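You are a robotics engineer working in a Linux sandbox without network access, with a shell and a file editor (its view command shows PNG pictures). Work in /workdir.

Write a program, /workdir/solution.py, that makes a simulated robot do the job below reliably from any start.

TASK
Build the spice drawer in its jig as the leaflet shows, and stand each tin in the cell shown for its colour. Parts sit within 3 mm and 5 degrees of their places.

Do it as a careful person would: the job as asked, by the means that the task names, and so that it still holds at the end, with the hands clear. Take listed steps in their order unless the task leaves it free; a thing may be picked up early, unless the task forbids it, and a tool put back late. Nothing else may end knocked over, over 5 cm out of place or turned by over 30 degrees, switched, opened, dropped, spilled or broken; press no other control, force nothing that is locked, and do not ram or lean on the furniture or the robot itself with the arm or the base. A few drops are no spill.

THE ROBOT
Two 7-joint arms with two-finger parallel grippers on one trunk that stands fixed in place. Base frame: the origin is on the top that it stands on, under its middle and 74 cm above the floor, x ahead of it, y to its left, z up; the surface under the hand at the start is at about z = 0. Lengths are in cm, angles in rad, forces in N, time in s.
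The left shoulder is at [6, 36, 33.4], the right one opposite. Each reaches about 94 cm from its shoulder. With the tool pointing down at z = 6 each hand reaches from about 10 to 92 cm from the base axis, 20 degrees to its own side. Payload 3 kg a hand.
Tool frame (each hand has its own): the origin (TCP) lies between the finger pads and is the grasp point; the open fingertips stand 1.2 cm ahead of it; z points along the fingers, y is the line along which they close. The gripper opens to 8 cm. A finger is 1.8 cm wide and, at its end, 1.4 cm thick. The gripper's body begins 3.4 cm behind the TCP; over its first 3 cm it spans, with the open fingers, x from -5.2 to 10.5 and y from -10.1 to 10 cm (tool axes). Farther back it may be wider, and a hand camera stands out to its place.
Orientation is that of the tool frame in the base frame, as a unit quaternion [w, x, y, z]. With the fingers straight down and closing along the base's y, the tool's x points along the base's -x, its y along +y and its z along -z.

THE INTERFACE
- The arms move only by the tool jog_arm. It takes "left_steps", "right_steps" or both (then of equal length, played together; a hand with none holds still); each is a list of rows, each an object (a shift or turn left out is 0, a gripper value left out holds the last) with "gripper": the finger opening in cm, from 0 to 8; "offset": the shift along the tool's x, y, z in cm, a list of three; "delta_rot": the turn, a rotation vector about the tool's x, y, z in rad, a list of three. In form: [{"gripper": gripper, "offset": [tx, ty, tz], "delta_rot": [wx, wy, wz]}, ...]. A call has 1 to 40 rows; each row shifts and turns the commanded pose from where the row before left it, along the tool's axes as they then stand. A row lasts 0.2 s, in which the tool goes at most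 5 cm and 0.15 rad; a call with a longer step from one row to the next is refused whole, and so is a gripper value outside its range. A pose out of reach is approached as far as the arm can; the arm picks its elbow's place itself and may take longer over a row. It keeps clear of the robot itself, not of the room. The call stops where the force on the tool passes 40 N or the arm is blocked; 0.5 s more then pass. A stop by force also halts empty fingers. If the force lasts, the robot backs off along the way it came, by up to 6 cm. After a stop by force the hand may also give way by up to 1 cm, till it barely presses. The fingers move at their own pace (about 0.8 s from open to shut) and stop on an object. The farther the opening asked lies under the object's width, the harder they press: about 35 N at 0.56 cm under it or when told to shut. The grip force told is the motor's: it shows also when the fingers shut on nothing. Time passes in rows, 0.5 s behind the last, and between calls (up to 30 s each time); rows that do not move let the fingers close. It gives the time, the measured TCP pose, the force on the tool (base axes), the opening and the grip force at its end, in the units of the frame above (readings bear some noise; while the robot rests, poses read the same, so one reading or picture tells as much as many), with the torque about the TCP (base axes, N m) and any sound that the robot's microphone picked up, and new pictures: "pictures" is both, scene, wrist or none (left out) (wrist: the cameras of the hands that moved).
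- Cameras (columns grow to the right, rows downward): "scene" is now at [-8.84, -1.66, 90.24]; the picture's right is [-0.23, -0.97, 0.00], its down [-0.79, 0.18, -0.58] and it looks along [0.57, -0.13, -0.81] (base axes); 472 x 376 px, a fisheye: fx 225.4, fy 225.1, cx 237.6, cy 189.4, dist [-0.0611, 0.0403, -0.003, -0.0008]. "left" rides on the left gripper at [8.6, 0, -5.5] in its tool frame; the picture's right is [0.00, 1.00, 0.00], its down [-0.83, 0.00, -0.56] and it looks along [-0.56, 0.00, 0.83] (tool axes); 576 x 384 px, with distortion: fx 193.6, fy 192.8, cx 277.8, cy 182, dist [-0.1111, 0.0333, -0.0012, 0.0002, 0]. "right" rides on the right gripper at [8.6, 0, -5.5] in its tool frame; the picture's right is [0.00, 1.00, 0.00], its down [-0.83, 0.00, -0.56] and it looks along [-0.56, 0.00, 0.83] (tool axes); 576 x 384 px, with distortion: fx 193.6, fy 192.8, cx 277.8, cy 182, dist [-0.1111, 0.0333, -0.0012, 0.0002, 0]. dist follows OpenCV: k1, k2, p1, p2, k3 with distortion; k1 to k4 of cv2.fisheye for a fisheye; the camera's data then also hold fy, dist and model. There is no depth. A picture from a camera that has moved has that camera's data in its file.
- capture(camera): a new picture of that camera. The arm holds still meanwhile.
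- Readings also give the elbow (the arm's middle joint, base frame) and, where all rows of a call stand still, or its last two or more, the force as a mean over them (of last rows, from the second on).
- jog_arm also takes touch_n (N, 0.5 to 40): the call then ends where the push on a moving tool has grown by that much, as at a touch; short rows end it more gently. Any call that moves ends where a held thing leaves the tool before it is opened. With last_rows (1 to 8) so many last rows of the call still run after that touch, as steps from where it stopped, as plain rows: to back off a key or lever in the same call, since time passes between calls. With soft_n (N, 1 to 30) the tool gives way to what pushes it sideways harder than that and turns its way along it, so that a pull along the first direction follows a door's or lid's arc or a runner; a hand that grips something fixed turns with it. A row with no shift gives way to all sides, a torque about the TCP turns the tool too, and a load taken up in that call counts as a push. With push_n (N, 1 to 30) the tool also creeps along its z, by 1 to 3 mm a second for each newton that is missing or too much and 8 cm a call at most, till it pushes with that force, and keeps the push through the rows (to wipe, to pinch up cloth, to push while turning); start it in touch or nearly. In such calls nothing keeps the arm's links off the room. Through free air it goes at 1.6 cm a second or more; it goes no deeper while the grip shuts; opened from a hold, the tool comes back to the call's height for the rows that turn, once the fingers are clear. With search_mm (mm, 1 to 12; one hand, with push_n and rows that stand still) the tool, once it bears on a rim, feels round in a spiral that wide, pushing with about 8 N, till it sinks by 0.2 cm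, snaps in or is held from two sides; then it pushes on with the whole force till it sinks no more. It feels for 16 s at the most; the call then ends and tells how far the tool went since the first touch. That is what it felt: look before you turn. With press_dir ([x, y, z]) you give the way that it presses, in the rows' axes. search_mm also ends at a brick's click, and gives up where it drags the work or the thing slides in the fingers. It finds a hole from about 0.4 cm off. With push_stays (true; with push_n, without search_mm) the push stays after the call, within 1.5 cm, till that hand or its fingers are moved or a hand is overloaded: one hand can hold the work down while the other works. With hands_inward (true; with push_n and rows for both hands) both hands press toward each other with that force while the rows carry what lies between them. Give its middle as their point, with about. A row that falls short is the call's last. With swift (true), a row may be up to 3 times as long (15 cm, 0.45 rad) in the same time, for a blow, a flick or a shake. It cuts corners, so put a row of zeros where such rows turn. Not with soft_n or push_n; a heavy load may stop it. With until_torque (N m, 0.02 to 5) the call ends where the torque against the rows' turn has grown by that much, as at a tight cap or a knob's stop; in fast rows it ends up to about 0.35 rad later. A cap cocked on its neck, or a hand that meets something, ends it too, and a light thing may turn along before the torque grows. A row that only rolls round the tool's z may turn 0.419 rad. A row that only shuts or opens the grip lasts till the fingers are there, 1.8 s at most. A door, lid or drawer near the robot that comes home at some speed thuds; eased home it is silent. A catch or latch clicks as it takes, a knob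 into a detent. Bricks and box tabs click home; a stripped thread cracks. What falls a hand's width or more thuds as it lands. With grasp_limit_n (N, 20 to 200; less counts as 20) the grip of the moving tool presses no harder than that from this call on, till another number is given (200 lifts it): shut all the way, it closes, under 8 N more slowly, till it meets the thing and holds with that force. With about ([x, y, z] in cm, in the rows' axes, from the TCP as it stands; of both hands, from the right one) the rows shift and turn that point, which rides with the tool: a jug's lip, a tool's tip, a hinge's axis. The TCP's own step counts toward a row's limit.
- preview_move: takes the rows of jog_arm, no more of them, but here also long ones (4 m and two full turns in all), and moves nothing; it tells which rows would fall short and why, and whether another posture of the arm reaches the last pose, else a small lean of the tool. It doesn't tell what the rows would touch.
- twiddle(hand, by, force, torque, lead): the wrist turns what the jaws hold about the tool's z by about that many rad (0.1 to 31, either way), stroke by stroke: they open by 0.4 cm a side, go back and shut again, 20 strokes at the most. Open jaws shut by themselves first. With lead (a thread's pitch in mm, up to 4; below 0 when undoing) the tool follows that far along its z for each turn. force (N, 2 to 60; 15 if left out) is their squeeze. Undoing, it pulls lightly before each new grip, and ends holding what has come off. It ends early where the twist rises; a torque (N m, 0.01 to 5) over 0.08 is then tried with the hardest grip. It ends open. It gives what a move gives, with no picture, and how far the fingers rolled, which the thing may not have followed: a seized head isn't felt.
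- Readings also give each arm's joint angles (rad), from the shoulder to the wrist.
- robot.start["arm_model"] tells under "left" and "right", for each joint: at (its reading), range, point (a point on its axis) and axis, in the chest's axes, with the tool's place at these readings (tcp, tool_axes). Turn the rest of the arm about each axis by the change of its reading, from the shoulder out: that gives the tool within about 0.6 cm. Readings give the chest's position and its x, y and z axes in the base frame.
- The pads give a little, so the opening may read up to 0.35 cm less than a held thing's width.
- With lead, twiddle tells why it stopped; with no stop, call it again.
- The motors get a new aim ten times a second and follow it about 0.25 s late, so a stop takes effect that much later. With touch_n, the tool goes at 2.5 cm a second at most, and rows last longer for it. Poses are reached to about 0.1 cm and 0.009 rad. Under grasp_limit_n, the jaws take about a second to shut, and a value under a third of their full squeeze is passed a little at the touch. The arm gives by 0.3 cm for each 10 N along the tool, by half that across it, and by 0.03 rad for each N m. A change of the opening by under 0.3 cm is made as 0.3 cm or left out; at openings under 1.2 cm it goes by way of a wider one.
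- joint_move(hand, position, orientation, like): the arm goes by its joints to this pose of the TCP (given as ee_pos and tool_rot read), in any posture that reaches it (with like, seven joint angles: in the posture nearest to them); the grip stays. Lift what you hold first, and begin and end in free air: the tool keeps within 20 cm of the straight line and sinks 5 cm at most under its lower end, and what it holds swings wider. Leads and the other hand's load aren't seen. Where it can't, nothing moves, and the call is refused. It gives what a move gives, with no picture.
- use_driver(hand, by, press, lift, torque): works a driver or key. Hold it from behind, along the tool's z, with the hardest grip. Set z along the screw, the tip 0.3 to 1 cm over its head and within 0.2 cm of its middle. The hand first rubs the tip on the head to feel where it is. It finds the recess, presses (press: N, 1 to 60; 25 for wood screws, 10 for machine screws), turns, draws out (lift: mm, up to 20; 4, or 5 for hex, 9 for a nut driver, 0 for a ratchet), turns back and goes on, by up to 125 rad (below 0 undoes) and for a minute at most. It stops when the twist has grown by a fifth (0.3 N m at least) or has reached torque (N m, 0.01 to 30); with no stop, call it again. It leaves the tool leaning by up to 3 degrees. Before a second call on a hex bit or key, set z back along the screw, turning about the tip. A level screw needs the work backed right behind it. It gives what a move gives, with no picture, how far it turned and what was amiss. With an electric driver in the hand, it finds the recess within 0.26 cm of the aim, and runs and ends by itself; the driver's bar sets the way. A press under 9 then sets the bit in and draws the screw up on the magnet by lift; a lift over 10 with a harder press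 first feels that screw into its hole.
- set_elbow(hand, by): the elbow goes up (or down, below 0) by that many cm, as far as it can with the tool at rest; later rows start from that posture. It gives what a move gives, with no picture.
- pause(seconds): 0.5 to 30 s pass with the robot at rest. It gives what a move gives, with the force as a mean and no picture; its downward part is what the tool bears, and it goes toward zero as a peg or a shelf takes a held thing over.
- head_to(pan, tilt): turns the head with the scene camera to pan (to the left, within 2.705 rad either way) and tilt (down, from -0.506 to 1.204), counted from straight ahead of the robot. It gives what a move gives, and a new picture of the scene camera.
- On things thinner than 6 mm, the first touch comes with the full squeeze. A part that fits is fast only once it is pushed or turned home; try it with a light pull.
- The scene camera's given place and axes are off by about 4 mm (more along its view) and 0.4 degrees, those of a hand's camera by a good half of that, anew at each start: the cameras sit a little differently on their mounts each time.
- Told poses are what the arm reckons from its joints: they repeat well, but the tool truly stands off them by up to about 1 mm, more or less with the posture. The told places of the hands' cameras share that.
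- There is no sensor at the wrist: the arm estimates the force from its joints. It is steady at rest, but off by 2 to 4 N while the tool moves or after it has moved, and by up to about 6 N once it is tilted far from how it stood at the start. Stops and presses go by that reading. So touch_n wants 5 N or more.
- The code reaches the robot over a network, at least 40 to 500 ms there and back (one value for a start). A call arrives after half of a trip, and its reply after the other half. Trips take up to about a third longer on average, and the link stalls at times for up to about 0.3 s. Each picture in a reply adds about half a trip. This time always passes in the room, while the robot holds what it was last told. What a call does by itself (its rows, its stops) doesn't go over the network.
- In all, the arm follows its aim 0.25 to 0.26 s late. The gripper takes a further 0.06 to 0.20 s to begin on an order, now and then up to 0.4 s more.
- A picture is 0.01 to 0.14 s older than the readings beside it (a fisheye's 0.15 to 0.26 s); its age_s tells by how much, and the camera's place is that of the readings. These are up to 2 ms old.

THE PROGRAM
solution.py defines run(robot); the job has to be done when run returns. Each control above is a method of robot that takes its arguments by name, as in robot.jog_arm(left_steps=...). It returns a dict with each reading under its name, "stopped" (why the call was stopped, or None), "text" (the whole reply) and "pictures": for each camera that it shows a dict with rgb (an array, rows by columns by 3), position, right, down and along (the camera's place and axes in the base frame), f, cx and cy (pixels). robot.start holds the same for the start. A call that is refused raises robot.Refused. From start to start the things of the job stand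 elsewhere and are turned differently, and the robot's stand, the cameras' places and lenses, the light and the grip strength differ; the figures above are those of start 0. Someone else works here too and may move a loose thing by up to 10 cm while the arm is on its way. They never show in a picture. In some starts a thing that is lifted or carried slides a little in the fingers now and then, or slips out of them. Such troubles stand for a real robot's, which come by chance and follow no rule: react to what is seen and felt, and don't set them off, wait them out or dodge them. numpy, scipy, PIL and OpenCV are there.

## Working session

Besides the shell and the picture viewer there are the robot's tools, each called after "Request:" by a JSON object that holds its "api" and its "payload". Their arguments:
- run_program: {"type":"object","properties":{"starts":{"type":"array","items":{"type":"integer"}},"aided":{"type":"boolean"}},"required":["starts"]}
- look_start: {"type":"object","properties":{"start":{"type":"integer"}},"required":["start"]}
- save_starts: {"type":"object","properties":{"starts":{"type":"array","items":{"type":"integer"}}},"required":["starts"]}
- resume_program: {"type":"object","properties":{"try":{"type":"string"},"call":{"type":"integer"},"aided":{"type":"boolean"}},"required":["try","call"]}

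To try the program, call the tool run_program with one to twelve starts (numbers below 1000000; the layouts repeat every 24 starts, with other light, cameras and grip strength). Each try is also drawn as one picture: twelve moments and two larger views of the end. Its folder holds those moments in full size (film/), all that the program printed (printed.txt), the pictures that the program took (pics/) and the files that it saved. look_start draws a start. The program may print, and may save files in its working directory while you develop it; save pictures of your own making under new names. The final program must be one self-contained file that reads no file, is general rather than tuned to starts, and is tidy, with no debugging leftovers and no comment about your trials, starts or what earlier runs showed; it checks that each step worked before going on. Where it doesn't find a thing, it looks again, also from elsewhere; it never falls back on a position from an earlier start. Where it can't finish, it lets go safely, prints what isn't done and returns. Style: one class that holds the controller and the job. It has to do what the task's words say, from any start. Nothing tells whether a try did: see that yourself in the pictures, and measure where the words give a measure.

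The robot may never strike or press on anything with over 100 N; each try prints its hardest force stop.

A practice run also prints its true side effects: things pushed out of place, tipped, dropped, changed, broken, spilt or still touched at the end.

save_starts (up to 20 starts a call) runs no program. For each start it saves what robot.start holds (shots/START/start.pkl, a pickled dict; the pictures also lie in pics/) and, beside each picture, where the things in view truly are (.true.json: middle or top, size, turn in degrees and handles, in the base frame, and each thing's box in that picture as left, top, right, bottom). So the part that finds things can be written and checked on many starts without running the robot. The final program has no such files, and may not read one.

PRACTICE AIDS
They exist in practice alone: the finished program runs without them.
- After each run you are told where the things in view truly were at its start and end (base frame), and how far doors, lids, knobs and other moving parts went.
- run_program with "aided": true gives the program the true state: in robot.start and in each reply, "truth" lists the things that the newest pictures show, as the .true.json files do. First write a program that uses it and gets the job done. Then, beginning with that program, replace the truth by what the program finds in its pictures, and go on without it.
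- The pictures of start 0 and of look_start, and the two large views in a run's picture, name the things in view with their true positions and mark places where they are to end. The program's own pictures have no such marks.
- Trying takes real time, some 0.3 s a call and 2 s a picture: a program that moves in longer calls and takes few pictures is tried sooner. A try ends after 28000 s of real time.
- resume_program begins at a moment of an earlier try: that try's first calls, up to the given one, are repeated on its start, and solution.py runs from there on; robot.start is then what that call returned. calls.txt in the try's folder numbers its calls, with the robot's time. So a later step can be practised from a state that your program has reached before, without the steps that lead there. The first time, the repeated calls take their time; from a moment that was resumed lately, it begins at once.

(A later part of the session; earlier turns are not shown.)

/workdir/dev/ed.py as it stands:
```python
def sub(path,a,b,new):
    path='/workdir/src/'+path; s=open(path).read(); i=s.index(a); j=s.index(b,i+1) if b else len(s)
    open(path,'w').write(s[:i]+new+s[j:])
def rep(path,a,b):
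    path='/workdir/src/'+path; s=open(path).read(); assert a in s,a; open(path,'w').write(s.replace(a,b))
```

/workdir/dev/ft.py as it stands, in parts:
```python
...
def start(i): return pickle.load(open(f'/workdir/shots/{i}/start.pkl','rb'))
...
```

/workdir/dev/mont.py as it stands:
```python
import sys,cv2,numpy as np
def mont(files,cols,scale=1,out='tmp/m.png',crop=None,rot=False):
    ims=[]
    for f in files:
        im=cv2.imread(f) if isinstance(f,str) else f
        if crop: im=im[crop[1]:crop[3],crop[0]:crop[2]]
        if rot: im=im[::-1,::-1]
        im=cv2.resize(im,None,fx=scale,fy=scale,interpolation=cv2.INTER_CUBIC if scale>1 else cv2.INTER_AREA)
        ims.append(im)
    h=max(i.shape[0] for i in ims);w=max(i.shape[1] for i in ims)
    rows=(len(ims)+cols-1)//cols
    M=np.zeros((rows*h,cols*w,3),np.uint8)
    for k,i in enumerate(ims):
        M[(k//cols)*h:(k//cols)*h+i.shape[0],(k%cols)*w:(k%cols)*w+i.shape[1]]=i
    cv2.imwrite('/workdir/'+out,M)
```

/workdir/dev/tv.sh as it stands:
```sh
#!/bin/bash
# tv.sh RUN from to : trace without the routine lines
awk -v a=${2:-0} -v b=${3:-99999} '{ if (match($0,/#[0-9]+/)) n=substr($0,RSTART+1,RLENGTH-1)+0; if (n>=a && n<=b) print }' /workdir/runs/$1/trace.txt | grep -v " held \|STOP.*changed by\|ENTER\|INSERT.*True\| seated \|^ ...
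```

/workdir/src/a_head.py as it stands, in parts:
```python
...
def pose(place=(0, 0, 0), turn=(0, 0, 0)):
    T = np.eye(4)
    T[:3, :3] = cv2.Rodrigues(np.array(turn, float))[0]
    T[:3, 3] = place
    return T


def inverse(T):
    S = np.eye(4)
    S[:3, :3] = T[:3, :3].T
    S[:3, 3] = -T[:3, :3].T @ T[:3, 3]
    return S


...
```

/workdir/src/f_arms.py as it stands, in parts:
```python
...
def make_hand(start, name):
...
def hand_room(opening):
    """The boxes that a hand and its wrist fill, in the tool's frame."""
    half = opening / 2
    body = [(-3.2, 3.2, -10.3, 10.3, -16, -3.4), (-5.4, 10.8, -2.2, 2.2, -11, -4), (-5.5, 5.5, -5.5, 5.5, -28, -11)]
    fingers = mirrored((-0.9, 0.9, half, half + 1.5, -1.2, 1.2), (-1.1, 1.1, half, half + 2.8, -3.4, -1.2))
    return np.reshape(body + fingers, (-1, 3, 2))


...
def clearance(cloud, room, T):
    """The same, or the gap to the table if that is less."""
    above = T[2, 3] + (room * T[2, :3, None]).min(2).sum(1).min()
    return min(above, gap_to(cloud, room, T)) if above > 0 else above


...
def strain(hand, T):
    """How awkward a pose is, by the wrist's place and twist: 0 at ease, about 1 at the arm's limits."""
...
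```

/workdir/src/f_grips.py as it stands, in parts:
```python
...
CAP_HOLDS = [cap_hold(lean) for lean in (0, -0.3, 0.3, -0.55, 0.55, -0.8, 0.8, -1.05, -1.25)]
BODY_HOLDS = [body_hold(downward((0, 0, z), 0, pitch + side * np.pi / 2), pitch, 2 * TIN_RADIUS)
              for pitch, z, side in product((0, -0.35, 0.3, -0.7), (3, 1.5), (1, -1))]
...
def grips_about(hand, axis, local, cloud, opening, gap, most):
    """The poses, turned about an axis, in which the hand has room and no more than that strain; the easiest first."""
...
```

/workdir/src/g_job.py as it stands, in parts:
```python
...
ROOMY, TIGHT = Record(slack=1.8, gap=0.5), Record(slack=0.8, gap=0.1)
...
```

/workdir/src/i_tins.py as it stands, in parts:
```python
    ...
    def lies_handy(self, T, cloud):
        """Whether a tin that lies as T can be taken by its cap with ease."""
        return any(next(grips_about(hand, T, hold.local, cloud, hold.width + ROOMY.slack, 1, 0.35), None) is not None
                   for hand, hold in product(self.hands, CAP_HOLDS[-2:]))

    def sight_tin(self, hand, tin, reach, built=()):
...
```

Request:
{"api": "run_program", "payload": {"starts": [58,49,60,61,62,63,64,65,66,67,68,69]}}

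```text
start 58: the program ran to its end; ended at 1174 s after 648 calls; force stops 0; side effects: none; picture: runs/030_start58/film.png
truly, at the start (base frame, cm): drawer side middle [37.1, 28.5, 3.2], turned 0.0 degrees; drawer side middle [37.1, 32.2, 3.2], turned 0.0 degrees; drawer back middle [37.5, 35.9, 3.2], turned 0.0 degrees; long divider middle [37.5, 39.6, 2.4], turned 0.0 degrees; long divider middle [37.5, 43.3, 2.4], turned 0.0 degrees; short divider middle [29.0, 47.0, 2.4], turned 0.0 degrees; short divider middle [29.0, 50.7, 2.4], turned 0.0 degrees; short divider middle [45.9, 47.0, 2.4], turned 0.0 degrees; short divider middle [45.9, 50.7, 2.4], turned 0.0 degrees; paprika tin middle [16.7, -5.0, 3.5], turned 65.0 degrees; sage tin middle [32.8, -18.0, 3.5], turned 70.0 degrees; turmeric tin middle [28.6, -28.0, 3.5], turned 130.0 degrees; pepper tin middle [54.1, -35.3, 3.5], turned 65.0 degrees; mace tin middle [40.3, -25.3, 3.5], turned -84.0 degrees; juniper tin middle [53.7, -25.1, 3.5], turned -30.0 degrees; salt tin middle [18.5, 9.1, 3.5], turned 61.0 degrees
truly, at the end (base frame, cm): drawer side middle [39.7, 22.3, 3.4], turned 0.0 degrees; drawer side middle [39.7, -8.3, 3.4], turned 0.0 degrees; drawer back middle [47.7, 6.9, 3.4], turned -90.0 degrees; long divider middle [41.4, 7.0, 2.6], turned -90.0 degrees; long divider middle [35.4, 7.0, 2.6], turned -90.0 degrees; short divider middle [40.8, 10.0, 2.6], turned 0.0 degrees; short divider middle [40.8, 16.0, 2.6], turned 0.0 degrees; short divider middle [40.8, -2.0, 2.6], turned 0.0 degrees; short divider middle [40.8, 4.0, 2.6], turned 0.0 degrees; paprika tin middle [44.4, 18.8, 4.3], turned 116.0 degrees; sage tin middle [44.4, 12.9, 4.3], turned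 101.0 degrees; turmeric tin middle [44.2, 7.0, 4.3], turned 65.0 degrees; pepper tin middle [44.4, 1.0, 4.3], turned 105.0 degrees; mace tin middle [44.3, -5.0, 4.3], turned -50.0 degrees; juniper tin middle [38.3, 19.1, 4.3], turned 20.0 degrees; salt tin middle [38.2, 13.0, 4.3], turned 51.0 degrees
END|9|10|cpu 125||#407 tin 3 has slipped out of the fin|#476 tin 5 is not where it stood

start 49: the program ran to its end; ended at 1140 s after 655 calls; force stops 0; side effects: none; picture: runs/030_start49/film.png
truly, at the start (base frame, cm): drawer side middle [37.1, 28.5, 3.2], turned 0.0 degrees; drawer side middle [37.1, 32.2, 3.2], turned 0.0 degrees; drawer back middle [37.5, 35.9, 3.2], turned 0.0 degrees; long divider middle [37.5, 39.6, 2.4], turned 0.0 degrees; long divider middle [37.5, 43.3, 2.4], turned 0.0 degrees; short divider middle [29.0, 47.0, 2.4], turned 0.0 degrees; short divider middle [29.0, 50.7, 2.4], turned 0.0 degrees; short divider middle [45.9, 47.0, 2.4], turned 0.0 degrees; short divider middle [45.9, 50.7, 2.4], turned 0.0 degrees; paprika tin middle [20.1, -41.9, 3.5], turned 85.0 degrees; sage tin middle [15.9, -25.6, 3.5], turned -27.0 degrees; turmeric tin middle [24.8, -21.4, 3.5], turned -140.0 degrees; pepper tin middle [8.2, -10.8, 3.5], turned -40.0 degrees; mace tin middle [47.9, -21.3, 3.5], turned -63.0 degrees; juniper tin middle [33.1, -36.3, 3.5], turned -25.0 degrees; salt tin middle [40.1, -19.5, 3.5], turned -18.0 degrees
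truly, at the end (base frame, cm): drawer side middle [39.7, 22.3, 3.4], turned 0.0 degrees; drawer side middle [39.7, -8.3, 3.4], turned 0.0 degrees; drawer back middle [47.7, 6.9, 3.4], turned -90.0 degrees; long divider middle [41.4, 6.9, 2.6], turned -90.0 degrees; long divider middle [35.4, 6.9, 2.6], turned -90.0 degrees; short divider middle [40.8, 9.9, 2.6], turned 0.0 degrees; short divider middle [40.8, 15.9, 2.6], turned 0.0 degrees; short divider middle [40.8, -2.0, 2.6], turned 0.0 degrees; short divider middle [40.8, 4.0, 2.6], turned 0.0 degrees; paprika tin middle [44.4, 19.1, 4.3], turned -66.0 degrees; sage tin middle [44.3, 12.9, 4.3], turned 53.0 degrees; turmeric tin middle [44.4, 7.1, 4.3], turned -74.0 degrees; pepper tin middle [44.2, 1.0, 4.3], turned 11.0 degrees; mace tin middle [44.3, -5.0, 4.3], turned -47.0 degrees; juniper tin middle [38.3, 19.1, 4.3], turned 65.0 degrees; salt tin middle [38.4, 13.0, 4.3], turned 22.0 degrees
END|9|10|cpu 110||#212 short 1 has slipped out of the f|#464 tin 3 has slipped out of the fin

start 60: the program ran to its end; ended at 1023 s after 570 calls; force stops 1, the hardest at 40 N; side effects: none; picture: runs/030_start60/film.png
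truly, at the start (base frame, cm): drawer side middle [37.1, 28.5, 3.2], turned 0.0 degrees; drawer side middle [37.1, 32.2, 3.2], turned 0.0 degrees; drawer back middle [37.5, 35.9, 3.2], turned 0.0 degrees; long divider middle [37.5, 39.6, 2.4], turned 0.0 degrees; long divider middle [37.5, 43.3, 2.4], turned 0.0 degrees; short divider middle [29.0, 47.0, 2.4], turned 0.0 degrees; short divider middle [29.0, 50.7, 2.4], turned 0.0 degrees; short divider middle [45.9, 47.0, 2.4], turned 0.0 degrees; short divider middle [45.9, 50.7, 2.4], turned 0.0 degrees; paprika tin middle [16.1, -22.3, 3.5], turned -163.0 degrees; sage tin middle [42.1, -40.0, 3.5], turned -134.0 degrees; turmeric tin middle [19.5, 18.4, 3.5], turned 59.0 degrees; pepper tin middle [16.6, -12.7, 3.5], turned 171.0 degrees; mace tin middle [32.7, -34.7, 3.5], turned -99.0 degrees; juniper tin middle [41.5, -19.4, 3.5], turned 114.0 degrees; salt tin middle [50.7, -25.0, 3.5], turned -130.0 degrees
truly, at the end (base frame, cm): drawer side middle [39.5, 22.3, 3.4], turned 0.0 degrees; drawer side middle [39.6, -8.3, 3.4], turned 0.0 degrees; drawer back middle [47.6, 7.0, 3.4], turned -90.0 degrees; long divider middle [41.2, 7.0, 2.6], turned -90.0 degrees; long divider middle [35.2, 7.0, 2.6], turned -90.0 degrees; short divider middle [40.6, 10.0, 2.6], turned 0.0 degrees; short divider middle [40.6, 16.0, 2.6], turned 0.0 degrees; short divider middle [40.7, -2.0, 2.6], turned 0.0 degrees; short divider middle [40.7, 4.0, 2.6], turned 0.0 degrees; paprika tin middle [44.1, 19.1, 4.3], turned -104.0 degrees; sage tin middle [44.1, 13.1, 4.3], turned -74.0 degrees; turmeric tin middle [44.1, 7.0, 4.3], turned 138.0 degrees; pepper tin middle [44.2, 1.0, 4.3], turned 171.0 degrees; mace tin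 middle [44.3, -5.0, 4.3], turned -38.0 degrees; juniper tin middle [38.1, 19.1, 4.3], turned 175.0 degrees; salt tin middle [38.1, 12.9, 4.3], turned -80.0 degrees
END|9|10|cpu 78|

start 61: the program ran to its end; ended at 862 s after 557 calls; force stops 0; side effects: none; picture: runs/030_start61/film.png
truly, at the start (base frame, cm): drawer side middle [37.1, 18.5, 3.2], turned 0.0 degrees; drawer side middle [37.1, 22.2, 3.2], turned 0.0 degrees; drawer back middle [37.5, 25.9, 3.2], turned 0.0 degrees; long divider middle [37.5, 29.6, 2.4], turned 0.0 degrees; long divider middle [37.5, 33.3, 2.4], turned 0.0 degrees; short divider middle [29.0, 37.0, 2.4], turned 0.0 degrees; short divider middle [29.0, 40.7, 2.4], turned 0.0 degrees; short divider middle [45.9, 37.0, 2.4], turned 0.0 degrees; short divider middle [45.9, 40.7, 2.4], turned 0.0 degrees; paprika tin middle [20.0, -35.8, 3.5], turned -86.0 degrees; sage tin middle [35.4, -37.7, 3.5], turned 59.0 degrees; turmeric tin middle [14.6, 4.8, 3.5], turned 145.0 degrees; pepper tin middle [62.3, -43.7, 3.5], turned -58.0 degrees; mace tin middle [33.2, -26.6, 3.5], turned -36.0 degrees; juniper tin middle [45.2, -26.7, 3.5], turned -141.0 degrees; salt tin middle [21.4, -26.7, 3.5], turned -1.0 degrees
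truly, at the end (base frame, cm): drawer side middle [39.7, 12.3, 3.4], turned 0.0 degrees; drawer side middle [39.6, -18.4, 3.4], turned 0.0 degrees; drawer back middle [47.6, -3.1, 3.4], turned -90.0 degrees; long divider middle [41.3, -3.1, 2.6], turned -90.0 degrees; long divider middle [35.3, -3.1, 2.6], turned -90.0 degrees; short divider middle [40.7, -0.1, 2.6], turned 0.0 degrees; short divider middle [40.7, 5.9, 2.6], turned 0.0 degrees; short divider middle [40.7, -12.1, 2.6], turned 0.0 degrees; short divider middle [40.7, -6.1, 2.6], turned 0.0 degrees; paprika tin middle [44.2, 8.9, 4.3], turned 103.0 degrees; sage tin middle [44.3, 3.0, 4.3], turned 100.0 degrees; turmeric tin middle [44.3, -3.0, 4.3], turned 105.0 degrees; pepper tin middle [44.2, -9.1, 4.3], turned -18.0 degrees; mace tin middle [44.3, -15.1, 4.3], turned -16.0 degrees; juniper tin middle [38.2, 9.0, 4.3], turned -101.0 degrees; salt tin middle [38.2, 3.0, 4.3], turned 39.0 degrees
END|9|10|cpu 89|

start 62: the program ran to its end; ended at 911 s after 510 calls; force stops 0; side effects: none; picture: runs/030_start62/film.png
truly, at the start (base frame, cm): drawer side middle [37.1, 18.5, 3.2], turned 0.0 degrees; drawer side middle [37.1, 22.2, 3.2], turned 0.0 degrees; drawer back middle [37.5, 25.9, 3.2], turned 0.0 degrees; long divider middle [37.5, 29.6, 2.4], turned 0.0 degrees; long divider middle [37.5, 33.3, 2.4], turned 0.0 degrees; short divider middle [29.0, 37.0, 2.4], turned 0.0 degrees; short divider middle [29.0, 40.7, 2.4], turned 0.0 degrees; short divider middle [45.9, 37.0, 2.4], turned 0.0 degrees; short divider middle [45.9, 40.7, 2.4], turned 0.0 degrees; paprika tin middle [44.3, -50.6, 3.5], turned 136.0 degrees; sage tin middle [57.0, -29.0,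 3.5], turned -116.0 degrees; turmeric tin middle [20.6, -41.0, 3.5], turned -89.0 degrees; pepper tin middle [35.2, -49.4, 3.5], turned -137.0 degrees; mace tin middle [35.4, -26.6, 3.5], turned -92.0 degrees; juniper tin middle [43.2, -29.1, 3.5], turned -40.0 degrees; salt tin middle [39.0, -38.7, 3.5], turned -51.0 degrees
truly, at the end (base frame, cm): drawer side middle [39.7, 12.3, 3.4], turned 0.0 degrees; drawer side middle [39.5, -18.3, 3.4], turned 0.0 degrees; drawer back middle [47.6, -3.1, 3.4], turned -90.0 degrees; long divider middle [41.3, -3.0, 2.6], turned -90.0 degrees; long divider middle [35.3, -3.0, 2.6], turned -90.0 degrees; short divider middle [40.7, 0.0, 2.6], turned 0.0 degrees; short divider middle [40.7, -12.0, 2.6], turned 0.0 degrees; short divider middle [40.7, -6.0, 2.6], turned 0.0 degrees; paprika tin middle [44.3, 9.0, 4.3], turned -154.0 degrees; sage tin middle [44.3, 3.0, 4.3], turned -137.0 degrees; turmeric tin middle [44.2, -3.1, 4.3], turned -99.0 degrees; pepper tin middle [44.2, -9.1, 4.3], turned -78.0 degrees; mace tin middle [44.3, -15.0, 4.3], turned -82.0 degrees; juniper tin middle [38.3, 9.0, 4.3], turned 10.0 degrees; salt tin middle [38.2, 3.0, 4.3], turned 4.0 degrees; cloves tin middle [22.2, -33.3, 2.3], turned -78.0 degrees
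END|9|7|cpu 427||#471 tin 8 has slipped out of the fin|#504 tin 8 cannot be carried anywhere|#504 tin 8 cannot be carried anywhere|#504 tin 8 cannot be carried anywhere|#504 tin 8 cannot be carried anywhere|#504 tin 8 cannot be carried anywhere|#504 tin 8 cannot be carried anywhere|#504 tin 8 cannot be carried anywhere|#504 tin 8 cannot be carried anywhere|#504 tin 8 cannot be carried anywhere|#504 tin 8 cannot be carried anywhere|#504 tin 8 cannot be carried anywhere

start 63: the program ran to its end; ended at 1028 s after 619 calls; force stops 0; side effects: none; picture: runs/030_start63/film.png
truly, at the start (base frame, cm): drawer side middle [37.1, 18.5, 3.2], turned 0.0 degrees; drawer side middle [37.1, 22.2, 3.2], turned 0.0 degrees; drawer back middle [37.5, 25.9, 3.2], turned 0.0 degrees; long divider middle [37.5, 29.6, 2.4], turned 0.0 degrees; long divider middle [37.5, 33.3, 2.4], turned 0.0 degrees; short divider middle [29.0, 37.0, 2.4], turned 0.0 degrees; short divider middle [29.0, 40.7, 2.4], turned 0.0 degrees; short divider middle [45.9, 37.0, 2.4], turned 0.0 degrees; short divider middle [45.9, 40.7, 2.4], turned 0.0 degrees; paprika tin middle [70.4, -31.9, 3.5], turned -84.0 degrees; turmeric tin middle [21.4, -26.7, 3.5], turned -114.0 degrees; pepper tin middle [31.6, -40.3, 3.5], turned -141.0 degrees; mace tin middle [29.6, -53.2, 3.5], turned 39.0 degrees; juniper tin middle [33.1, -31.5, 3.5], turned -68.0 degrees; salt tin middle [19.1, -2.2, 3.5], turned -162.0 degrees; cloves tin middle [45.5, -30.0, 3.5], turned -56.0 degrees
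truly, at the end (base frame, cm): drawer side middle [39.5, 12.3, 3.4], turned 0.0 degrees; drawer side middle [39.5, -18.3, 3.4], turned 0.0 degrees; drawer back middle [47.5, -3.0, 3.4], turned -90.0 degrees; long divider middle [41.1, -3.0, 2.6], turned -90.0 degrees; long divider middle [35.1, -3.1, 2.6], turned -90.0 degrees; short divider middle [40.6, 0.0, 2.6], turned 0.0 degrees; short divider middle [40.6, 6.0, 2.6], turned 0.0 degrees; short divider middle [40.6, -12.0, 2.6], turned 0.0 degrees; short divider middle [40.6, -6.0, 2.6], turned 0.0 degrees; paprika tin middle [44.1, 9.0, 4.3], turned -86.0 degrees; sage tin middle [44.2, 2.9, 4.3], turned 78.0 degrees; turmeric tin middle [44.2, -3.0, 4.3], turned 7.0 degrees; pepper tin middle [44.0, -9.0, 4.3], turned -82.0 degrees; mace tin middle [44.1, -14.9, 4.3], turned 109.0 degrees; juniper tin middle [38.1, 9.0, 4.3], turned 1.0 degrees; salt tin middle [38.1, 2.9, 4.3], turned 179.0 degrees
END|9|10|cpu 95||#272 short 3 does not go into its slo|#403 tin 2 has slipped out of the fin

start 64: the program ran to its end; ended at 946 s after 542 calls; force stops 0; side effects: none; picture: runs/030_start64/film.png
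truly, at the start (base frame, cm): drawer side middle [37.1, 18.5, 3.2], turned 0.0 degrees; drawer side middle [37.1, 22.2, 3.2], turned 0.0 degrees; drawer back middle [37.5, 25.9, 3.2], turned 0.0 degrees; long divider middle [37.5, 29.6, 2.4], turned 0.0 degrees; long divider middle [37.5, 33.3, 2.4], turned 0.0 degrees; short divider middle [29.0, 37.0, 2.4], turned 0.0 degrees; short divider middle [29.0, 40.7, 2.4], turned 0.0 degrees; short divider middle [45.9, 37.0, 2.4], turned 0.0 degrees; short divider middle [45.9, 40.7, 2.4], turned 0.0 degrees; paprika tin middle [37.6, -48.7, 3.5], turned -133.0 degrees; sage tin middle [22.7, -41.1, 3.5], turned 32.0 degrees; turmeric tin middle [17.0, -18.1, 3.5], turned -160.0 degrees; pepper tin middle [25.7, -26.8, 3.5], turned 94.0 degrees; mace tin middle [36.7, -31.8, 3.5], turned -95.0 degrees; juniper tin middle [44.7, -38.7, 3.5], turned 124.0 degrees; salt tin middle [20.3, -1.8, 3.5], turned -4.0 degrees
truly, at the end (base frame, cm): drawer side middle [39.6, 12.2, 3.4], turned 0.0 degrees; drawer side middle [39.6, -18.4, 3.4], turned 0.0 degrees; drawer back middle [47.6, -3.1, 3.4], turned -90.0 degrees; long divider middle [41.3, -3.1, 2.6], turned -90.0 degrees; long divider middle [35.3, -3.1, 2.6], turned -90.0 degrees; short divider middle [40.7, -0.1, 2.6], turned 0.0 degrees; short divider middle [40.7, 5.9, 2.6], turned 0.0 degrees; short divider middle [40.7, -12.1, 2.6], turned 0.0 degrees; short divider middle [40.7, -6.1, 2.6], turned 0.0 degrees; paprika tin middle [44.3, 9.0, 4.3], turned -64.0 degrees; sage tin middle [44.3, 3.0, 4.3], turned -138.0 degrees; turmeric tin middle [44.3, -3.2, 4.3], turned -140.0 degrees; pepper tin middle [44.3, -9.0, 4.3], turned 164.0 degrees; mace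 tin middle [44.2, -15.1, 4.3], turned -74.0 degrees; juniper tin middle [38.2, 8.9, 4.3], turned -175.0 degrees; salt tin middle [38.3, 3.0, 4.3], turned -44.0 degrees
END|9|10|cpu 82||#131 back does not go into its slots

start 65: the program ran to its end; ended at 1171 s after 753 calls; force stops 0; side effects: none; picture: runs/030_start65/film.png
truly, at the start (base frame, cm): drawer side middle [32.1, 18.5, 3.2], turned 0.0 degrees; drawer side middle [32.1, 22.2, 3.2], turned 0.0 degrees; drawer back middle [32.5, 25.9, 3.2], turned 0.0 degrees; long divider middle [32.5, 29.6, 2.4], turned 0.0 degrees; long divider middle [32.5, 33.3, 2.4], turned 0.0 degrees; short divider middle [24.0, 37.0, 2.4], turned 0.0 degrees; short divider middle [24.0, 40.7, 2.4], turned 0.0 degrees; short divider middle [40.9, 37.0, 2.4], turned 0.0 degrees; short divider middle [40.9, 40.7, 2.4], turned 0.0 degrees; paprika tin middle [0.3, -11.2, 3.5], turned -141.0 degrees; sage tin middle [22.8, -46.7, 3.5], turned 21.0 degrees; turmeric tin middle [11.3, -20.9, 3.5], turned -67.0 degrees; pepper tin middle [22.7, -28.5, 3.5], turned 65.0 degrees; mace tin middle [36.5, -28.7, 3.5], turned 117.0 degrees; juniper tin middle [52.1, -39.7, 3.5], turned -81.0 degrees; salt tin middle [40.3, -40.9, 3.5], turned 142.0 degrees
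truly, at the end (base frame, cm): drawer side middle [34.5, 12.3, 3.4], turned 0.0 degrees; drawer side middle [34.6, -18.3, 3.4], turned 0.0 degrees; drawer back middle [42.6, -3.1, 3.4], turned -90.0 degrees; long divider middle [36.2, -3.0, 2.6], turned -90.0 degrees; long divider middle [30.2, -3.0, 2.6], turned -90.0 degrees; short divider middle [35.7, 0.0, 2.6], turned 0.0 degrees; short divider middle [35.6, 6.0, 2.6], turned 0.0 degrees; short divider middle [35.7, -12.0, 2.6], turned 0.0 degrees; short divider middle [35.7, -6.0, 2.6], turned 0.0 degrees; paprika tin middle [39.1, 9.0, 4.3], turned 180.0 degrees; sage tin middle [39.2, 2.9, 4.3], turned -119.0 degrees; turmeric tin middle [39.2, -3.0, 4.3], turned 33.0 degrees; pepper tin middle [39.3, -9.1, 4.3], turned -105.0 degrees; mace tin middle [39.2, -15.0, 4.3], turned 117.0 degrees; juniper tin middle [33.2, 8.9, 4.3], turned -10.0 degrees; salt tin middle [33.2, 3.0, 4.3], turned -157.0 degrees
END|9|10|cpu 109||#73 left side has slipped out of the|#370 short 3 does not go into its slo|#485 right hand does not get to its g|#489 right hand does not get to its g|#495 right hand does not get to its g

start 66: the program ran to its end; ended at 1282 s after 652 calls; force stops 0; side effects: none; picture: runs/030_start66/film.png
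truly, at the start (base frame, cm): drawer side middle [37.1, 28.5, 3.2], turned 0.0 degrees; drawer side middle [37.1, 32.2, 3.2], turned 0.0 degrees; drawer back middle [37.5, 35.9, 3.2], turned 0.0 degrees; long divider middle [37.5, 39.6, 2.4], turned 0.0 degrees; long divider middle [37.5, 43.3, 2.4], turned 0.0 degrees; short divider middle [29.0, 47.0, 2.4], turned 0.0 degrees; short divider middle [29.0, 50.7, 2.4], turned 0.0 degrees; short divider middle [45.9, 47.0, 2.4], turned 0.0 degrees; short divider middle [45.9, 50.7, 2.4], turned 0.0 degrees; paprika tin middle [49.1, -28.1, 3.5], turned -127.0 degrees; sage tin middle [52.3, -40.3, 3.5], turned 95.0 degrees; turmeric tin middle [32.8, -39.8, 3.5], turned 105.0 degrees; pepper tin middle [26.3, -15.6, 3.5], turned -135.0 degrees; mace tin middle [14.2, -1.1, 3.5], turned 166.0 degrees; juniper tin middle [40.2, -39.2, 3.5], turned 115.0 degrees; salt tin middle [42.4, -15.5, 3.5], turned 52.0 degrees
truly, at the end (base frame, cm): drawer side middle [39.6, 22.3, 3.4], turned 0.0 degrees; drawer side middle [39.5, -8.3, 3.4], turned 0.0 degrees; drawer back middle [47.6, 6.9, 3.4], turned -90.0 degrees; long divider middle [41.2, 6.9, 2.6], turned -90.0 degrees; long divider middle [35.2, 6.9, 2.6], turned -90.0 degrees; short divider middle [40.6, 10.0, 2.6], turned 0.0 degrees; short divider middle [40.6, 15.9, 2.6], turned 0.0 degrees; short divider middle [40.6, -2.0, 2.6], turned 0.0 degrees; short divider middle [40.7, 4.0, 2.6], turned 0.0 degrees; paprika tin middle [44.2, 19.1, 4.3], turned -88.0 degrees; sage tin middle [44.1, 13.0, 4.3], turned 155.0 degrees; turmeric tin middle [44.2, 7.0, 4.3], turned -176.0 degrees; pepper tin middle [44.2, 1.0, 4.3], turned -104.0 degrees; mace tin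 middle [44.2, -5.0, 4.3], turned 125.0 degrees; juniper tin middle [38.2, 19.0, 4.3], turned -175.0 degrees; salt tin middle [38.2, 12.9, 4.3], turned 81.0 degrees
END|9|10|cpu 91||#245 short 2 does not go into its slo|#285 short 2 does not go into its slo

start 67: the program ran to its end; ended at 989 s after 519 calls; force stops 0; side effects: none; picture: runs/030_start67/film.png
truly, at the start (base frame, cm): drawer side middle [37.1, 18.5, 3.2], turned 0.0 degrees; drawer side middle [37.1, 22.2, 3.2], turned 0.0 degrees; drawer back middle [37.5, 25.9, 3.2], turned 0.0 degrees; long divider middle [37.5, 29.6, 2.4], turned 0.0 degrees; long divider middle [37.5, 33.3, 2.4], turned 0.0 degrees; short divider middle [29.0, 37.0, 2.4], turned 0.0 degrees; short divider middle [29.0, 40.7, 2.4], turned 0.0 degrees; short divider middle [45.9, 37.0, 2.4], turned 0.0 degrees; short divider middle [45.9, 40.7, 2.4], turned 0.0 degrees; paprika tin middle [34.0, -43.1, 3.5], turned -149.0 degrees; sage tin middle [43.6, -49.2, 3.5], turned 54.0 degrees; turmeric tin middle [10.0, -10.1, 3.5], turned 9.0 degrees; pepper tin middle [40.7, -31.9, 3.5], turned 23.0 degrees; mace tin middle [18.3, -41.1, 3.5], turned -120.0 degrees; juniper tin middle [52.4, -42.9, 3.5], turned 35.0 degrees; salt tin middle [30.5, -25.2, 3.5], turned 4.0 degrees
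truly, at the end (base frame, cm): drawer side middle [39.5, 12.3, 3.4], turned 0.0 degrees; drawer side middle [39.6, -18.3, 3.4], turned 0.0 degrees; drawer back middle [47.6, -3.1, 3.4], turned -90.0 degrees; long divider middle [41.2, -3.0, 2.6], turned -90.0 degrees; long divider middle [35.2, -2.9, 2.6], turned -90.0 degrees; short divider middle [40.7, 0.0, 2.6], turned -1.0 degrees; short divider middle [40.7, 6.0, 2.6], turned -1.0 degrees; short divider middle [40.7, -12.0, 2.6], turned -1.0 degrees; short divider middle [40.7, -6.0, 2.6], turned -1.0 degrees; paprika tin middle [44.3, 9.0, 4.3], turned -79.0 degrees; sage tin middle [44.2, 3.1, 4.3], turned 114.0 degrees; turmeric tin middle [44.2, -3.0, 4.3], turned 30.0 degrees; pepper tin middle [44.2, -9.1, 4.3], turned 43.0 degrees; mace tin middle [44.3, -14.9, 4.3], turned -140.0 degrees; juniper tin middle [38.3, 9.0, 4.3], turned 96.0 degrees; salt tin middle [38.2, 3.1, 4.3], turned 24.0 degrees
END|9|10|cpu 77|

start 68: the program ran to its end; ended at 747 s after 420 calls; force stops 0; side effects: none; picture: runs/030_start68/film.png
truly, at the start (base frame, cm): drawer side middle [37.1, 28.5, 3.2], turned 0.0 degrees; drawer side middle [37.1, 32.2, 3.2], turned 0.0 degrees; drawer back middle [37.5, 35.9, 3.2], turned 0.0 degrees; long divider middle [37.5, 39.6, 2.4], turned 0.0 degrees; long divider middle [37.5, 43.3, 2.4], turned 0.0 degrees; short divider middle [29.0, 47.0, 2.4], turned 0.0 degrees; short divider middle [29.0, 50.7, 2.4], turned 0.0 degrees; short divider middle [45.9, 47.0, 2.4], turned 0.0 degrees; short divider middle [45.9, 50.7, 2.4], turned 0.0 degrees; paprika tin middle [9.6, -17.4, 3.5], turned 109.0 degrees; sage tin middle [37.0, -27.9, 3.5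], turned -96.0 degrees; turmeric tin middle [27.3, -18.9, 3.5], turned -109.0 degrees; pepper tin middle [35.0, -16.2, 3.5], turned 92.0 degrees; mace tin middle [50.9, -25.0, 3.5], turned 64.0 degrees; juniper tin middle [42.7, -17.3, 3.5], turned 132.0 degrees; salt tin middle [17.6, -23.9, 3.5], turned -104.0 degrees
truly, at the end (base frame, cm): drawer side middle [39.5, 22.3, 3.4], turned 0.0 degrees; drawer side middle [39.5, -8.3, 3.4], turned 0.0 degrees; drawer back middle [47.5, 7.0, 3.4], turned -90.0 degrees; long divider middle [41.2, 7.0, 2.6], turned -90.0 degrees; long divider middle [35.2, 7.0, 2.6], turned -90.0 degrees; short divider middle [40.6, 10.0, 2.6], turned 0.0 degrees; short divider middle [40.6, 16.0, 2.6], turned 0.0 degrees; short divider middle [40.6, -2.0, 2.6], turned 0.0 degrees; short divider middle [40.6, 4.0, 2.6], turned 0.0 degrees; paprika tin middle [44.1, 19.0, 4.3], turned 159.0 degrees; sage tin middle [36.1, -33.5, 2.3], turned 171.0 degrees; turmeric tin middle [27.3, -18.9, 3.5], turned -109.0 degrees; pepper tin middle [35.0, -16.2, 3.5], turned 92.0 degrees; mace tin middle [50.9, -25.0, 3.5], turned 64.0 degrees; juniper tin middle [42.7, -17.3, 3.5], turned 132.0 degrees; salt tin middle [17.6, -23.9, 3.5], turned -104.0 degrees
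END|9|1|cpu 121||#378 tin 2 has slipped out of the fin|#415 tin 2 cannot be carried anywhere|#415 tin 2 cannot be carried anywhere|#415 tin 2 cannot be carried anywhere|#415 tin 2 cannot be carried anywhere|#415 tin 2 cannot be carried anywhere|#415 tin 2 cannot be carried anywhere|#415 tin 2 cannot be carried anywhere|#415 tin 2 cannot be carried anywhere|#415 tin 2 cannot be carried anywhere|#415 tin 2 cannot be carried anywhere|#415 tin 2 cannot be carried anywhere

start 69: the program ran to its end; ended at 772 s after 505 calls; force stops 1, the hardest at 40 N; side effects: none; picture: runs/030_start69/film.png
truly, at the start (base frame, cm): drawer side middle [37.1, 28.5, 3.2], turned 0.0 degrees; drawer side middle [37.1, 32.2, 3.2], turned 0.0 degrees; drawer back middle [37.5, 35.9, 3.2], turned 0.0 degrees; long divider middle [37.5, 39.6, 2.4], turned 0.0 degrees; long divider middle [37.5, 43.3, 2.4], turned 0.0 degrees; short divider middle [29.0, 47.0, 2.4], turned 0.0 degrees; short divider middle [29.0, 50.7, 2.4], turned 0.0 degrees; short divider middle [45.9, 47.0, 2.4], turned 0.0 degrees; short divider middle [45.9, 50.7, 2.4], turned 0.0 degrees; paprika tin middle [21.0, -34.4, 3.5], turned -82.0 degrees; sage tin middle [49.3, -25.8, 3.5], turned -26.0 degrees; turmeric tin middle [14.9, -2.9, 3.5], turned -167.0 degrees; pepper tin middle [34.2, -29.4, 3.5], turned 30.0 degrees; mace tin middle [39.6, -21.3, 3.5], turned -121.0 degrees; juniper tin middle [58.2, -28.1, 3.5], turned -109.0 degrees; salt tin middle [30.2, -15.0, 3.5], turned -162.0 degrees
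truly, at the end (base frame, cm): drawer side middle [39.6, 22.3, 3.4], turned 0.0 degrees; drawer side middle [39.6, -8.4, 3.4], turned 0.0 degrees; drawer back middle [47.6, 6.9, 3.4], turned -90.0 degrees; long divider middle [41.2, 7.0, 2.6], turned -90.0 degrees; long divider middle [35.2, 7.0, 2.6], turned -90.0 degrees; short divider middle [40.7, 10.0, 2.6], turned -1.0 degrees; short divider middle [40.6, 16.0, 2.6], turned 0.0 degrees; short divider middle [40.7, -2.0, 2.6], turned -1.0 degrees; short divider middle [40.7, 4.0, 2.6], turned -1.0 degrees; paprika tin middle [21.6, -32.8, 2.3], turned -77.0 degrees; sage tin middle [49.3, -25.8, 3.5], turned -26.0 degrees; turmeric tin middle [14.9, -2.9, 3.5], turned -167.0 degrees; pepper tin middle [34.2, -29.4, 3.5], turned 30.0 degrees; mace tin middle [39.6, -21.3, 3.5], turned -121.0 degrees; juniper tin middle [58.2, -28.1, 3.5], turned -109.0 degrees; salt tin middle [30.2, -15.0, 3.5], turned -162.0 degrees
END|9|0|cpu 109||#191 front long does not go into its |#248 short 1 has slipped out of the f|#444 tin 1 has slipped out of the fin|#498 tin 1 cannot be carried anywhere|#498 tin 1 cannot be carried anywhere|#498 tin 1 cannot be carried anywhere|#498 tin 1 cannot be carried anywhere|#498 tin 1 cannot be carried anywhere|#498 tin 1 cannot be carried anywhere|#498 tin 1 cannot be carried anywhere|#498 tin 1 cannot be carried anywhere|#498 tin 1 cannot be carried anywhere
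```

```bash
cd /workdir && for s in 62 68 69; do dev/tv.sh 030_start$s 370 510 | grep -v preview | grep -A4 "slipped" | tail -5; done; cat > dev/y2.py <<'E'
exec(open('/workdir/dev/ft.py').read())
d=start(0); H=[make_hand(d,n) for n in ('left','right')]
cloud=np.array([[40,-10,0.]])
for hold in BODY_HOLDS[:4]+BODY_HOLDS[-2:]:
    for yaw in (0,1.57,3.14,-1.57):
        rest=pose((40,-30,0),(0,0,yaw))@hold.rest; T=rest@inverse(hold.local)
        out=[]
        for h in H:
            for ch in CAP_HOLDS[-3:]:
                g=[T@pose(turn=(0,0,t))@ch.local for t in np.arange(36)*np.pi/18]; g=[x for x in g if abs(x[2,1])<0.05 and x[2,2]<-0.3]
                out+=['%.2f/%.2f'%(strain(h,x),clearance(cloud,hand_room(5.6),x)) for x in g]
        print(T[:3,3],T[:3,2],'rest strain %.2f'%strain(H[1],rest),out)
E
python dev/y2.py | head -12
```

```text
#471 TROUBLE the tin8 has slipped out of the fingers merit 0.67
#484 MATCH tin8 [31.56 -28.66] merit 0.76 [22.13 -33.39 2.33] yaw -167 tilt 90 
#497 MATCH tin8 [22.13 -33.39] merit 0.80 [22.13 -33.39 2.3] yaw -168 tilt 90 
#500 PLAN tin8 [25.51 -32.68 2.28] right [17.19 0.16 2.75 0.05 -0.71 0.] open 6.4 strain 0.13 2
 #503 took right w 4.51 tool in thing [0.47 0. 2.7 0. -87.08 0.]
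#378 TROUBLE the tin2 has slipped out of the fingers merit 0.54
#393 MATCH tin2 [40.29 -21.05] merit 0.85 [36.06 -33.34 2.23] yaw -99 tilt 91 
#406 MATCH tin2 [36.06 -33.34] merit 0.85 [36.05 -33.33 2.27] yaw 80 tilt 91 
#411 PLAN tin2 [36.67 -29.94 2.32] left [73.96 -1.15 2.9 -0.6 -0.01 0.] open 6.4 strain 0.54 2
 #414 took left w 4.48 tool in thing [-0.58 0. 1.46 0. 157.08 0.]
#444 TROUBLE the tin1 has slipped out of the fingers merit 0.66
#457 MATCH tin1 [30.1 -29.37] merit 0.77 [21.44 -32.53 2.34] yaw -168 tilt 89 
#470 MATCH tin1 [21.44 -32.53] merit 0.80 [21.48 -32.51 2.38] yaw -168 tilt 89 
#494 PLAN tin1 [24.85 -31.75 2.31] left [70.28 -1.32 2.9 1.54 -0.37 0.] open 6.4 strain 0.68 11
 #497 took left w 4.48 tool in thing [0.47 0. 1.28 0. -122.08 0.]
[ 37.  -30.    2.3] [1. 0. 0.] rest strain 0.03 ['1.83/0.81', '1.49/0.40', '1.22/0.88', '0.03/0.81', '0.84/0.40', '0.84/0.88']
[ 39.998 -33.      2.3  ] [0.001 1.    0.   ] rest strain 0.04 ['1.47/0.81', '0.00/0.40', '0.00/0.88', '0.04/0.81', '0.71/0.40', '0.71/0.88']
[ 43.    -30.005   2.3  ] [-1.     0.002  0.   ] rest strain 0.82 ['1.32/0.81', '1.02/0.40', '0.73/0.88', '1.41/0.81', '1.19/0.40', '0.91/0.88']
[ 39.998 -27.      2.3  ] [ 0.001 -1.     0.   ] rest strain 0.61 ['2.49/0.81', '2.15/0.40', '1.73/0.88', '0.50/0.81', '0.05/0.40', '0.05/0.88']
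[ 43.  -30.    2.3] [-1.  0.  0.] rest strain 0.03 ['1.32/0.81', '1.02/0.40', '0.73/0.88', '1.41/0.81', '1.19/0.40', '0.91/0.88']
[ 40.002 -27.      2.3  ] [-0.001 -1.     0.   ] rest strain 0.04 ['2.48/0.81', '2.15/0.40', '1.73/0.88', '0.50/0.81', '0.05/0.40', '0.05/0.88']
[ 37.    -29.995   2.3  ] [ 1.    -0.002  0.   ] rest strain 0.82 ['1.83/0.81', '1.49/0.40', '1.22/0.88', '0.03/0.81', '0.84/0.40', '0.84/0.88']
[ 40.002 -33.      2.3  ] [-0.001  1.     0.   ] rest strain 0.61 ['1.47/0.81', '0.00/0.40', '0.00/0.88', '0.04/0.81', '0.71/0.40', '0.70/0.88']
[ 38.5 -30.    2.3] [1. 0. 0.] rest strain 0.03 ['1.93/0.81', '1.59/0.40', '1.31/0.88', '0.03/0.81', '0.84/0.40', '0.84/0.88']
[ 39.999 -31.5     2.3  ] [0.001 1.    0.   ] rest strain 0.04 ['1.48/0.81', '0.00/0.40', '0.00/0.88', '0.04/0.81', '0.75/0.40', '0.74/0.88']
[ 41.5   -30.002   2.3  ] [-1.     0.002  0.   ] rest strain 0.82 ['1.43/0.81', '1.13/0.40', '0.84/0.88', '1.52/0.81', '1.32/0.40', '1.06/0.88']
[ 39.999 -28.5     2.3  ] [ 0.001 -1.     0.   ] rest strain 0.61 ['2.64/0.81', '2.30/0.40', '1.88/0.88', '0.46/0.81', '0.05/0.40', '0.05/0.88']
```

```bash
cd /workdir/dev && python - <<'E'
from ed import *
rep('i_tins.py','''        return any(next(grips_about(hand, T, hold.local, cloud, hold.width + ROOMY.slack, 1, 0.35), None) is not None
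                   for hand, hold in product(self.hands, CAP_HOLDS[-2:]))
''','''        return any(True for hand, hold in product(self.hands, CAP_HOLDS)
                   for _ in grips_about(hand, T, hold.local, cloud, hold.width + ROOMY.slack, ROOMY.gap, 0.3))
''')
E
cd ..; grep -h -B0 -A1 "left the tool" runs/029_*/trace.txt runs/030_*/trace.txt | grep -v "^--" | sed 's/.*stopped in row \([0-9]*\).*left the tool[^[]*\(\[[^]]*\]\).*/\1 \2/; s/.*TROUBLE the \(.*\) has slipped.*/\1/' | paste - - | sed 's/tin for cell/tin/;s/divider//' | tr '\n' ';'; echo; dev/tv.sh 030_start65 478 500 150; for s in 63 64 65 66 69; do dev/tv.sh 030_start$s | grep -B3 "does not go" | cut -c1-140; done
```

```text
6 [33.16, 50.7, 11.17]	short  4;6 [41.76, 36.69, 15.0]	  #279 SOUND ['heard: thud'];5 [15.74, -15.59, 21.52]	tin 8;5 [37.54, 38.3, 9.4]	front long ;5 [50.81, -20.09, 16.5]	tin 2;4 [41.48, -41.28, 16.47]	tin 6;4 [18.89, -9.62, 16.37]	tin 8;6 [31.0, 67.01, 11.91]	short  3;5 [36.62, 28.54, 11.18]	left side;5 [36.67, 28.52, 10.85]	left side;4 [37.49, 35.99, 10.41]	back;4 [49.81, -26.71, 16.54]	tin 6;6 [41.14, 38.52, 14.99]	  #290 SOUND ['heard: thud'];5 [54.29, -30.77, 16.55]	tin 4;7 [26.28, -31.98, 6.33]	tin 4;6 [22.45, -20.63, 5.93]	tin 4;4 [31.06, 60.78, 8.31]	short  4;4 [51.07, 39.4, 15.01]	  #212 SOUND ['heard: thud'];3 [24.96, -21.26, 16.2]	tin 3;4 [28.92, -27.7, 16.33]	tin 3;6 [31.57, -28.63, 16.52]	tin 8;4 [22.07, -41.83, 16.59]	tin 2;5 [31.93, 18.5, 12.01]	left side;6 [40.31, -21.05, 16.56]	  #378 SOUND ['heard: thud'];3 [49.82, 42.61, 15.05]	short  1;11 [30.07, -29.4, 24.46]	  #444 SOUND ['heard: thud'];
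 #479 preview row 30: joint 2, 4 at its end (1 is at the shoulder); short by 0.9 cm 
 #480 preview row 32: joint 2, 4 at its end (1 is at the shoulder); short by 0.9 cm 
 #481 preview row 30: joint 2, 4 at its end (1 is at the shoulder); short by 1.0 cm 
#485 TROUBLE the right hand does not get to its goal merit 0.75
 #486 preview row 4: joint 2, 4 at its end (1 is at the shoulder); short by 1.0 cm a
#489 TROUBLE the right hand does not get to its goal merit 0.75
 #490 preview row 5: joint 2, 4 at its end (1 is at the shoulder); short by 2.7 cm a
 #491 preview row 9: joint 2, 4 at its end (1 is at the shoulder); short by 3.4 cm a
 #492 preview row 5: joint 2, 4 at its end (1 is at the shoulder); short by 0.9 cm a
#495 TROUBLE the right hand does not get to its goal merit 0.75
 #496 preview row 5: joint 2, 4 at its end (1 is at the shoulder); short by 2.7 cm a
 #497 preview row 9: joint 2, 4 at its end (1 is at the shoulder); short by 2.3 cm a
 #498 preview row 1: joint 4 at its end (1 is at the shoulder); short by 1.6 cm and 
 #499 preview row 1: joint 4 at its end (1 is at the shoulder); short by 1.6 cm and 
 #500 preview row 1: joint 4 at its end (1 is at the shoulder); short by 1.6 cm and 
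#262 == short 3 racked [34.95 37. 0.64] [0.01 0.02 -0. -0.16 -0. 0.11] share 0.99 
 #272 slip False [-0.1 -0.2 0.24] tcp [42.63 0.04 9.42] !!
 #272 INSERT short 3 (0, 0) False
#272 TROUBLE the short 3 does not go into its slots merit 0.00
#89 == right side racked [37.05 22.2 0.64] [-0.03 -0.04 -0.04 -0.25 0. -0.34] share 0.91 
#118 == back racked [37.44 25.95 0.59] [0.02 0.02 -0.03 0.99 0. -0.27] share 1.00 
 #131 INSERT back (0, 0) False
#131 TROUBLE the back does not go into its slots merit 0.00
#351 == short 3 racked [34.77 37. 0.68] [-0.05 0. 0.01 0.05 -0. 0.07] share 0.73 
 #363 slip True [-0.15 0. 0.] tcp [37.61 -0.13 9.16] 
 #370 INSERT short 3 (0, 0) False
#370 TROUBLE the short 3 does not go into its slots merit 0.75
#237 == short 2 racked [45.81 50.71 0.66] [0.01 -0.01 -0.01 0.24 0. 0.03] share 0.88 
 #245 slip False [-0.1 -0.1 0.24] tcp [42.59 3.98 10.01] !!
 #245 INSERT short 2 (0, 0) False
#245 TROUBLE the short 2 does not go into its slots merit 0.00
--
#275 == short 2 racked [45.79 50.75 0.67] [0.02 -0.02 -0.01 0.5 0. 0.06] share 0.72 
 #285 slip False [-0.2 -0.2 0.24] tcp [42.56 4. 9.41] !!
 #285 INSERT short 2 (0, 0) False
#285 TROUBLE the short 2 does not go into its slots merit 0.00
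 #184 STOP stopped in row 1 (left hand): the force on the tool passed its limit at 40 N (the readings are from after the [37.5, 43.17, 3.57]
 #191 slip False [0.05 1. 0.01] tcp [35.27 6.78 10.04] !!
 #191 INSERT front long (0, 0) False
#191 TROUBLE the front long does not go into its slots merit 0.00
```

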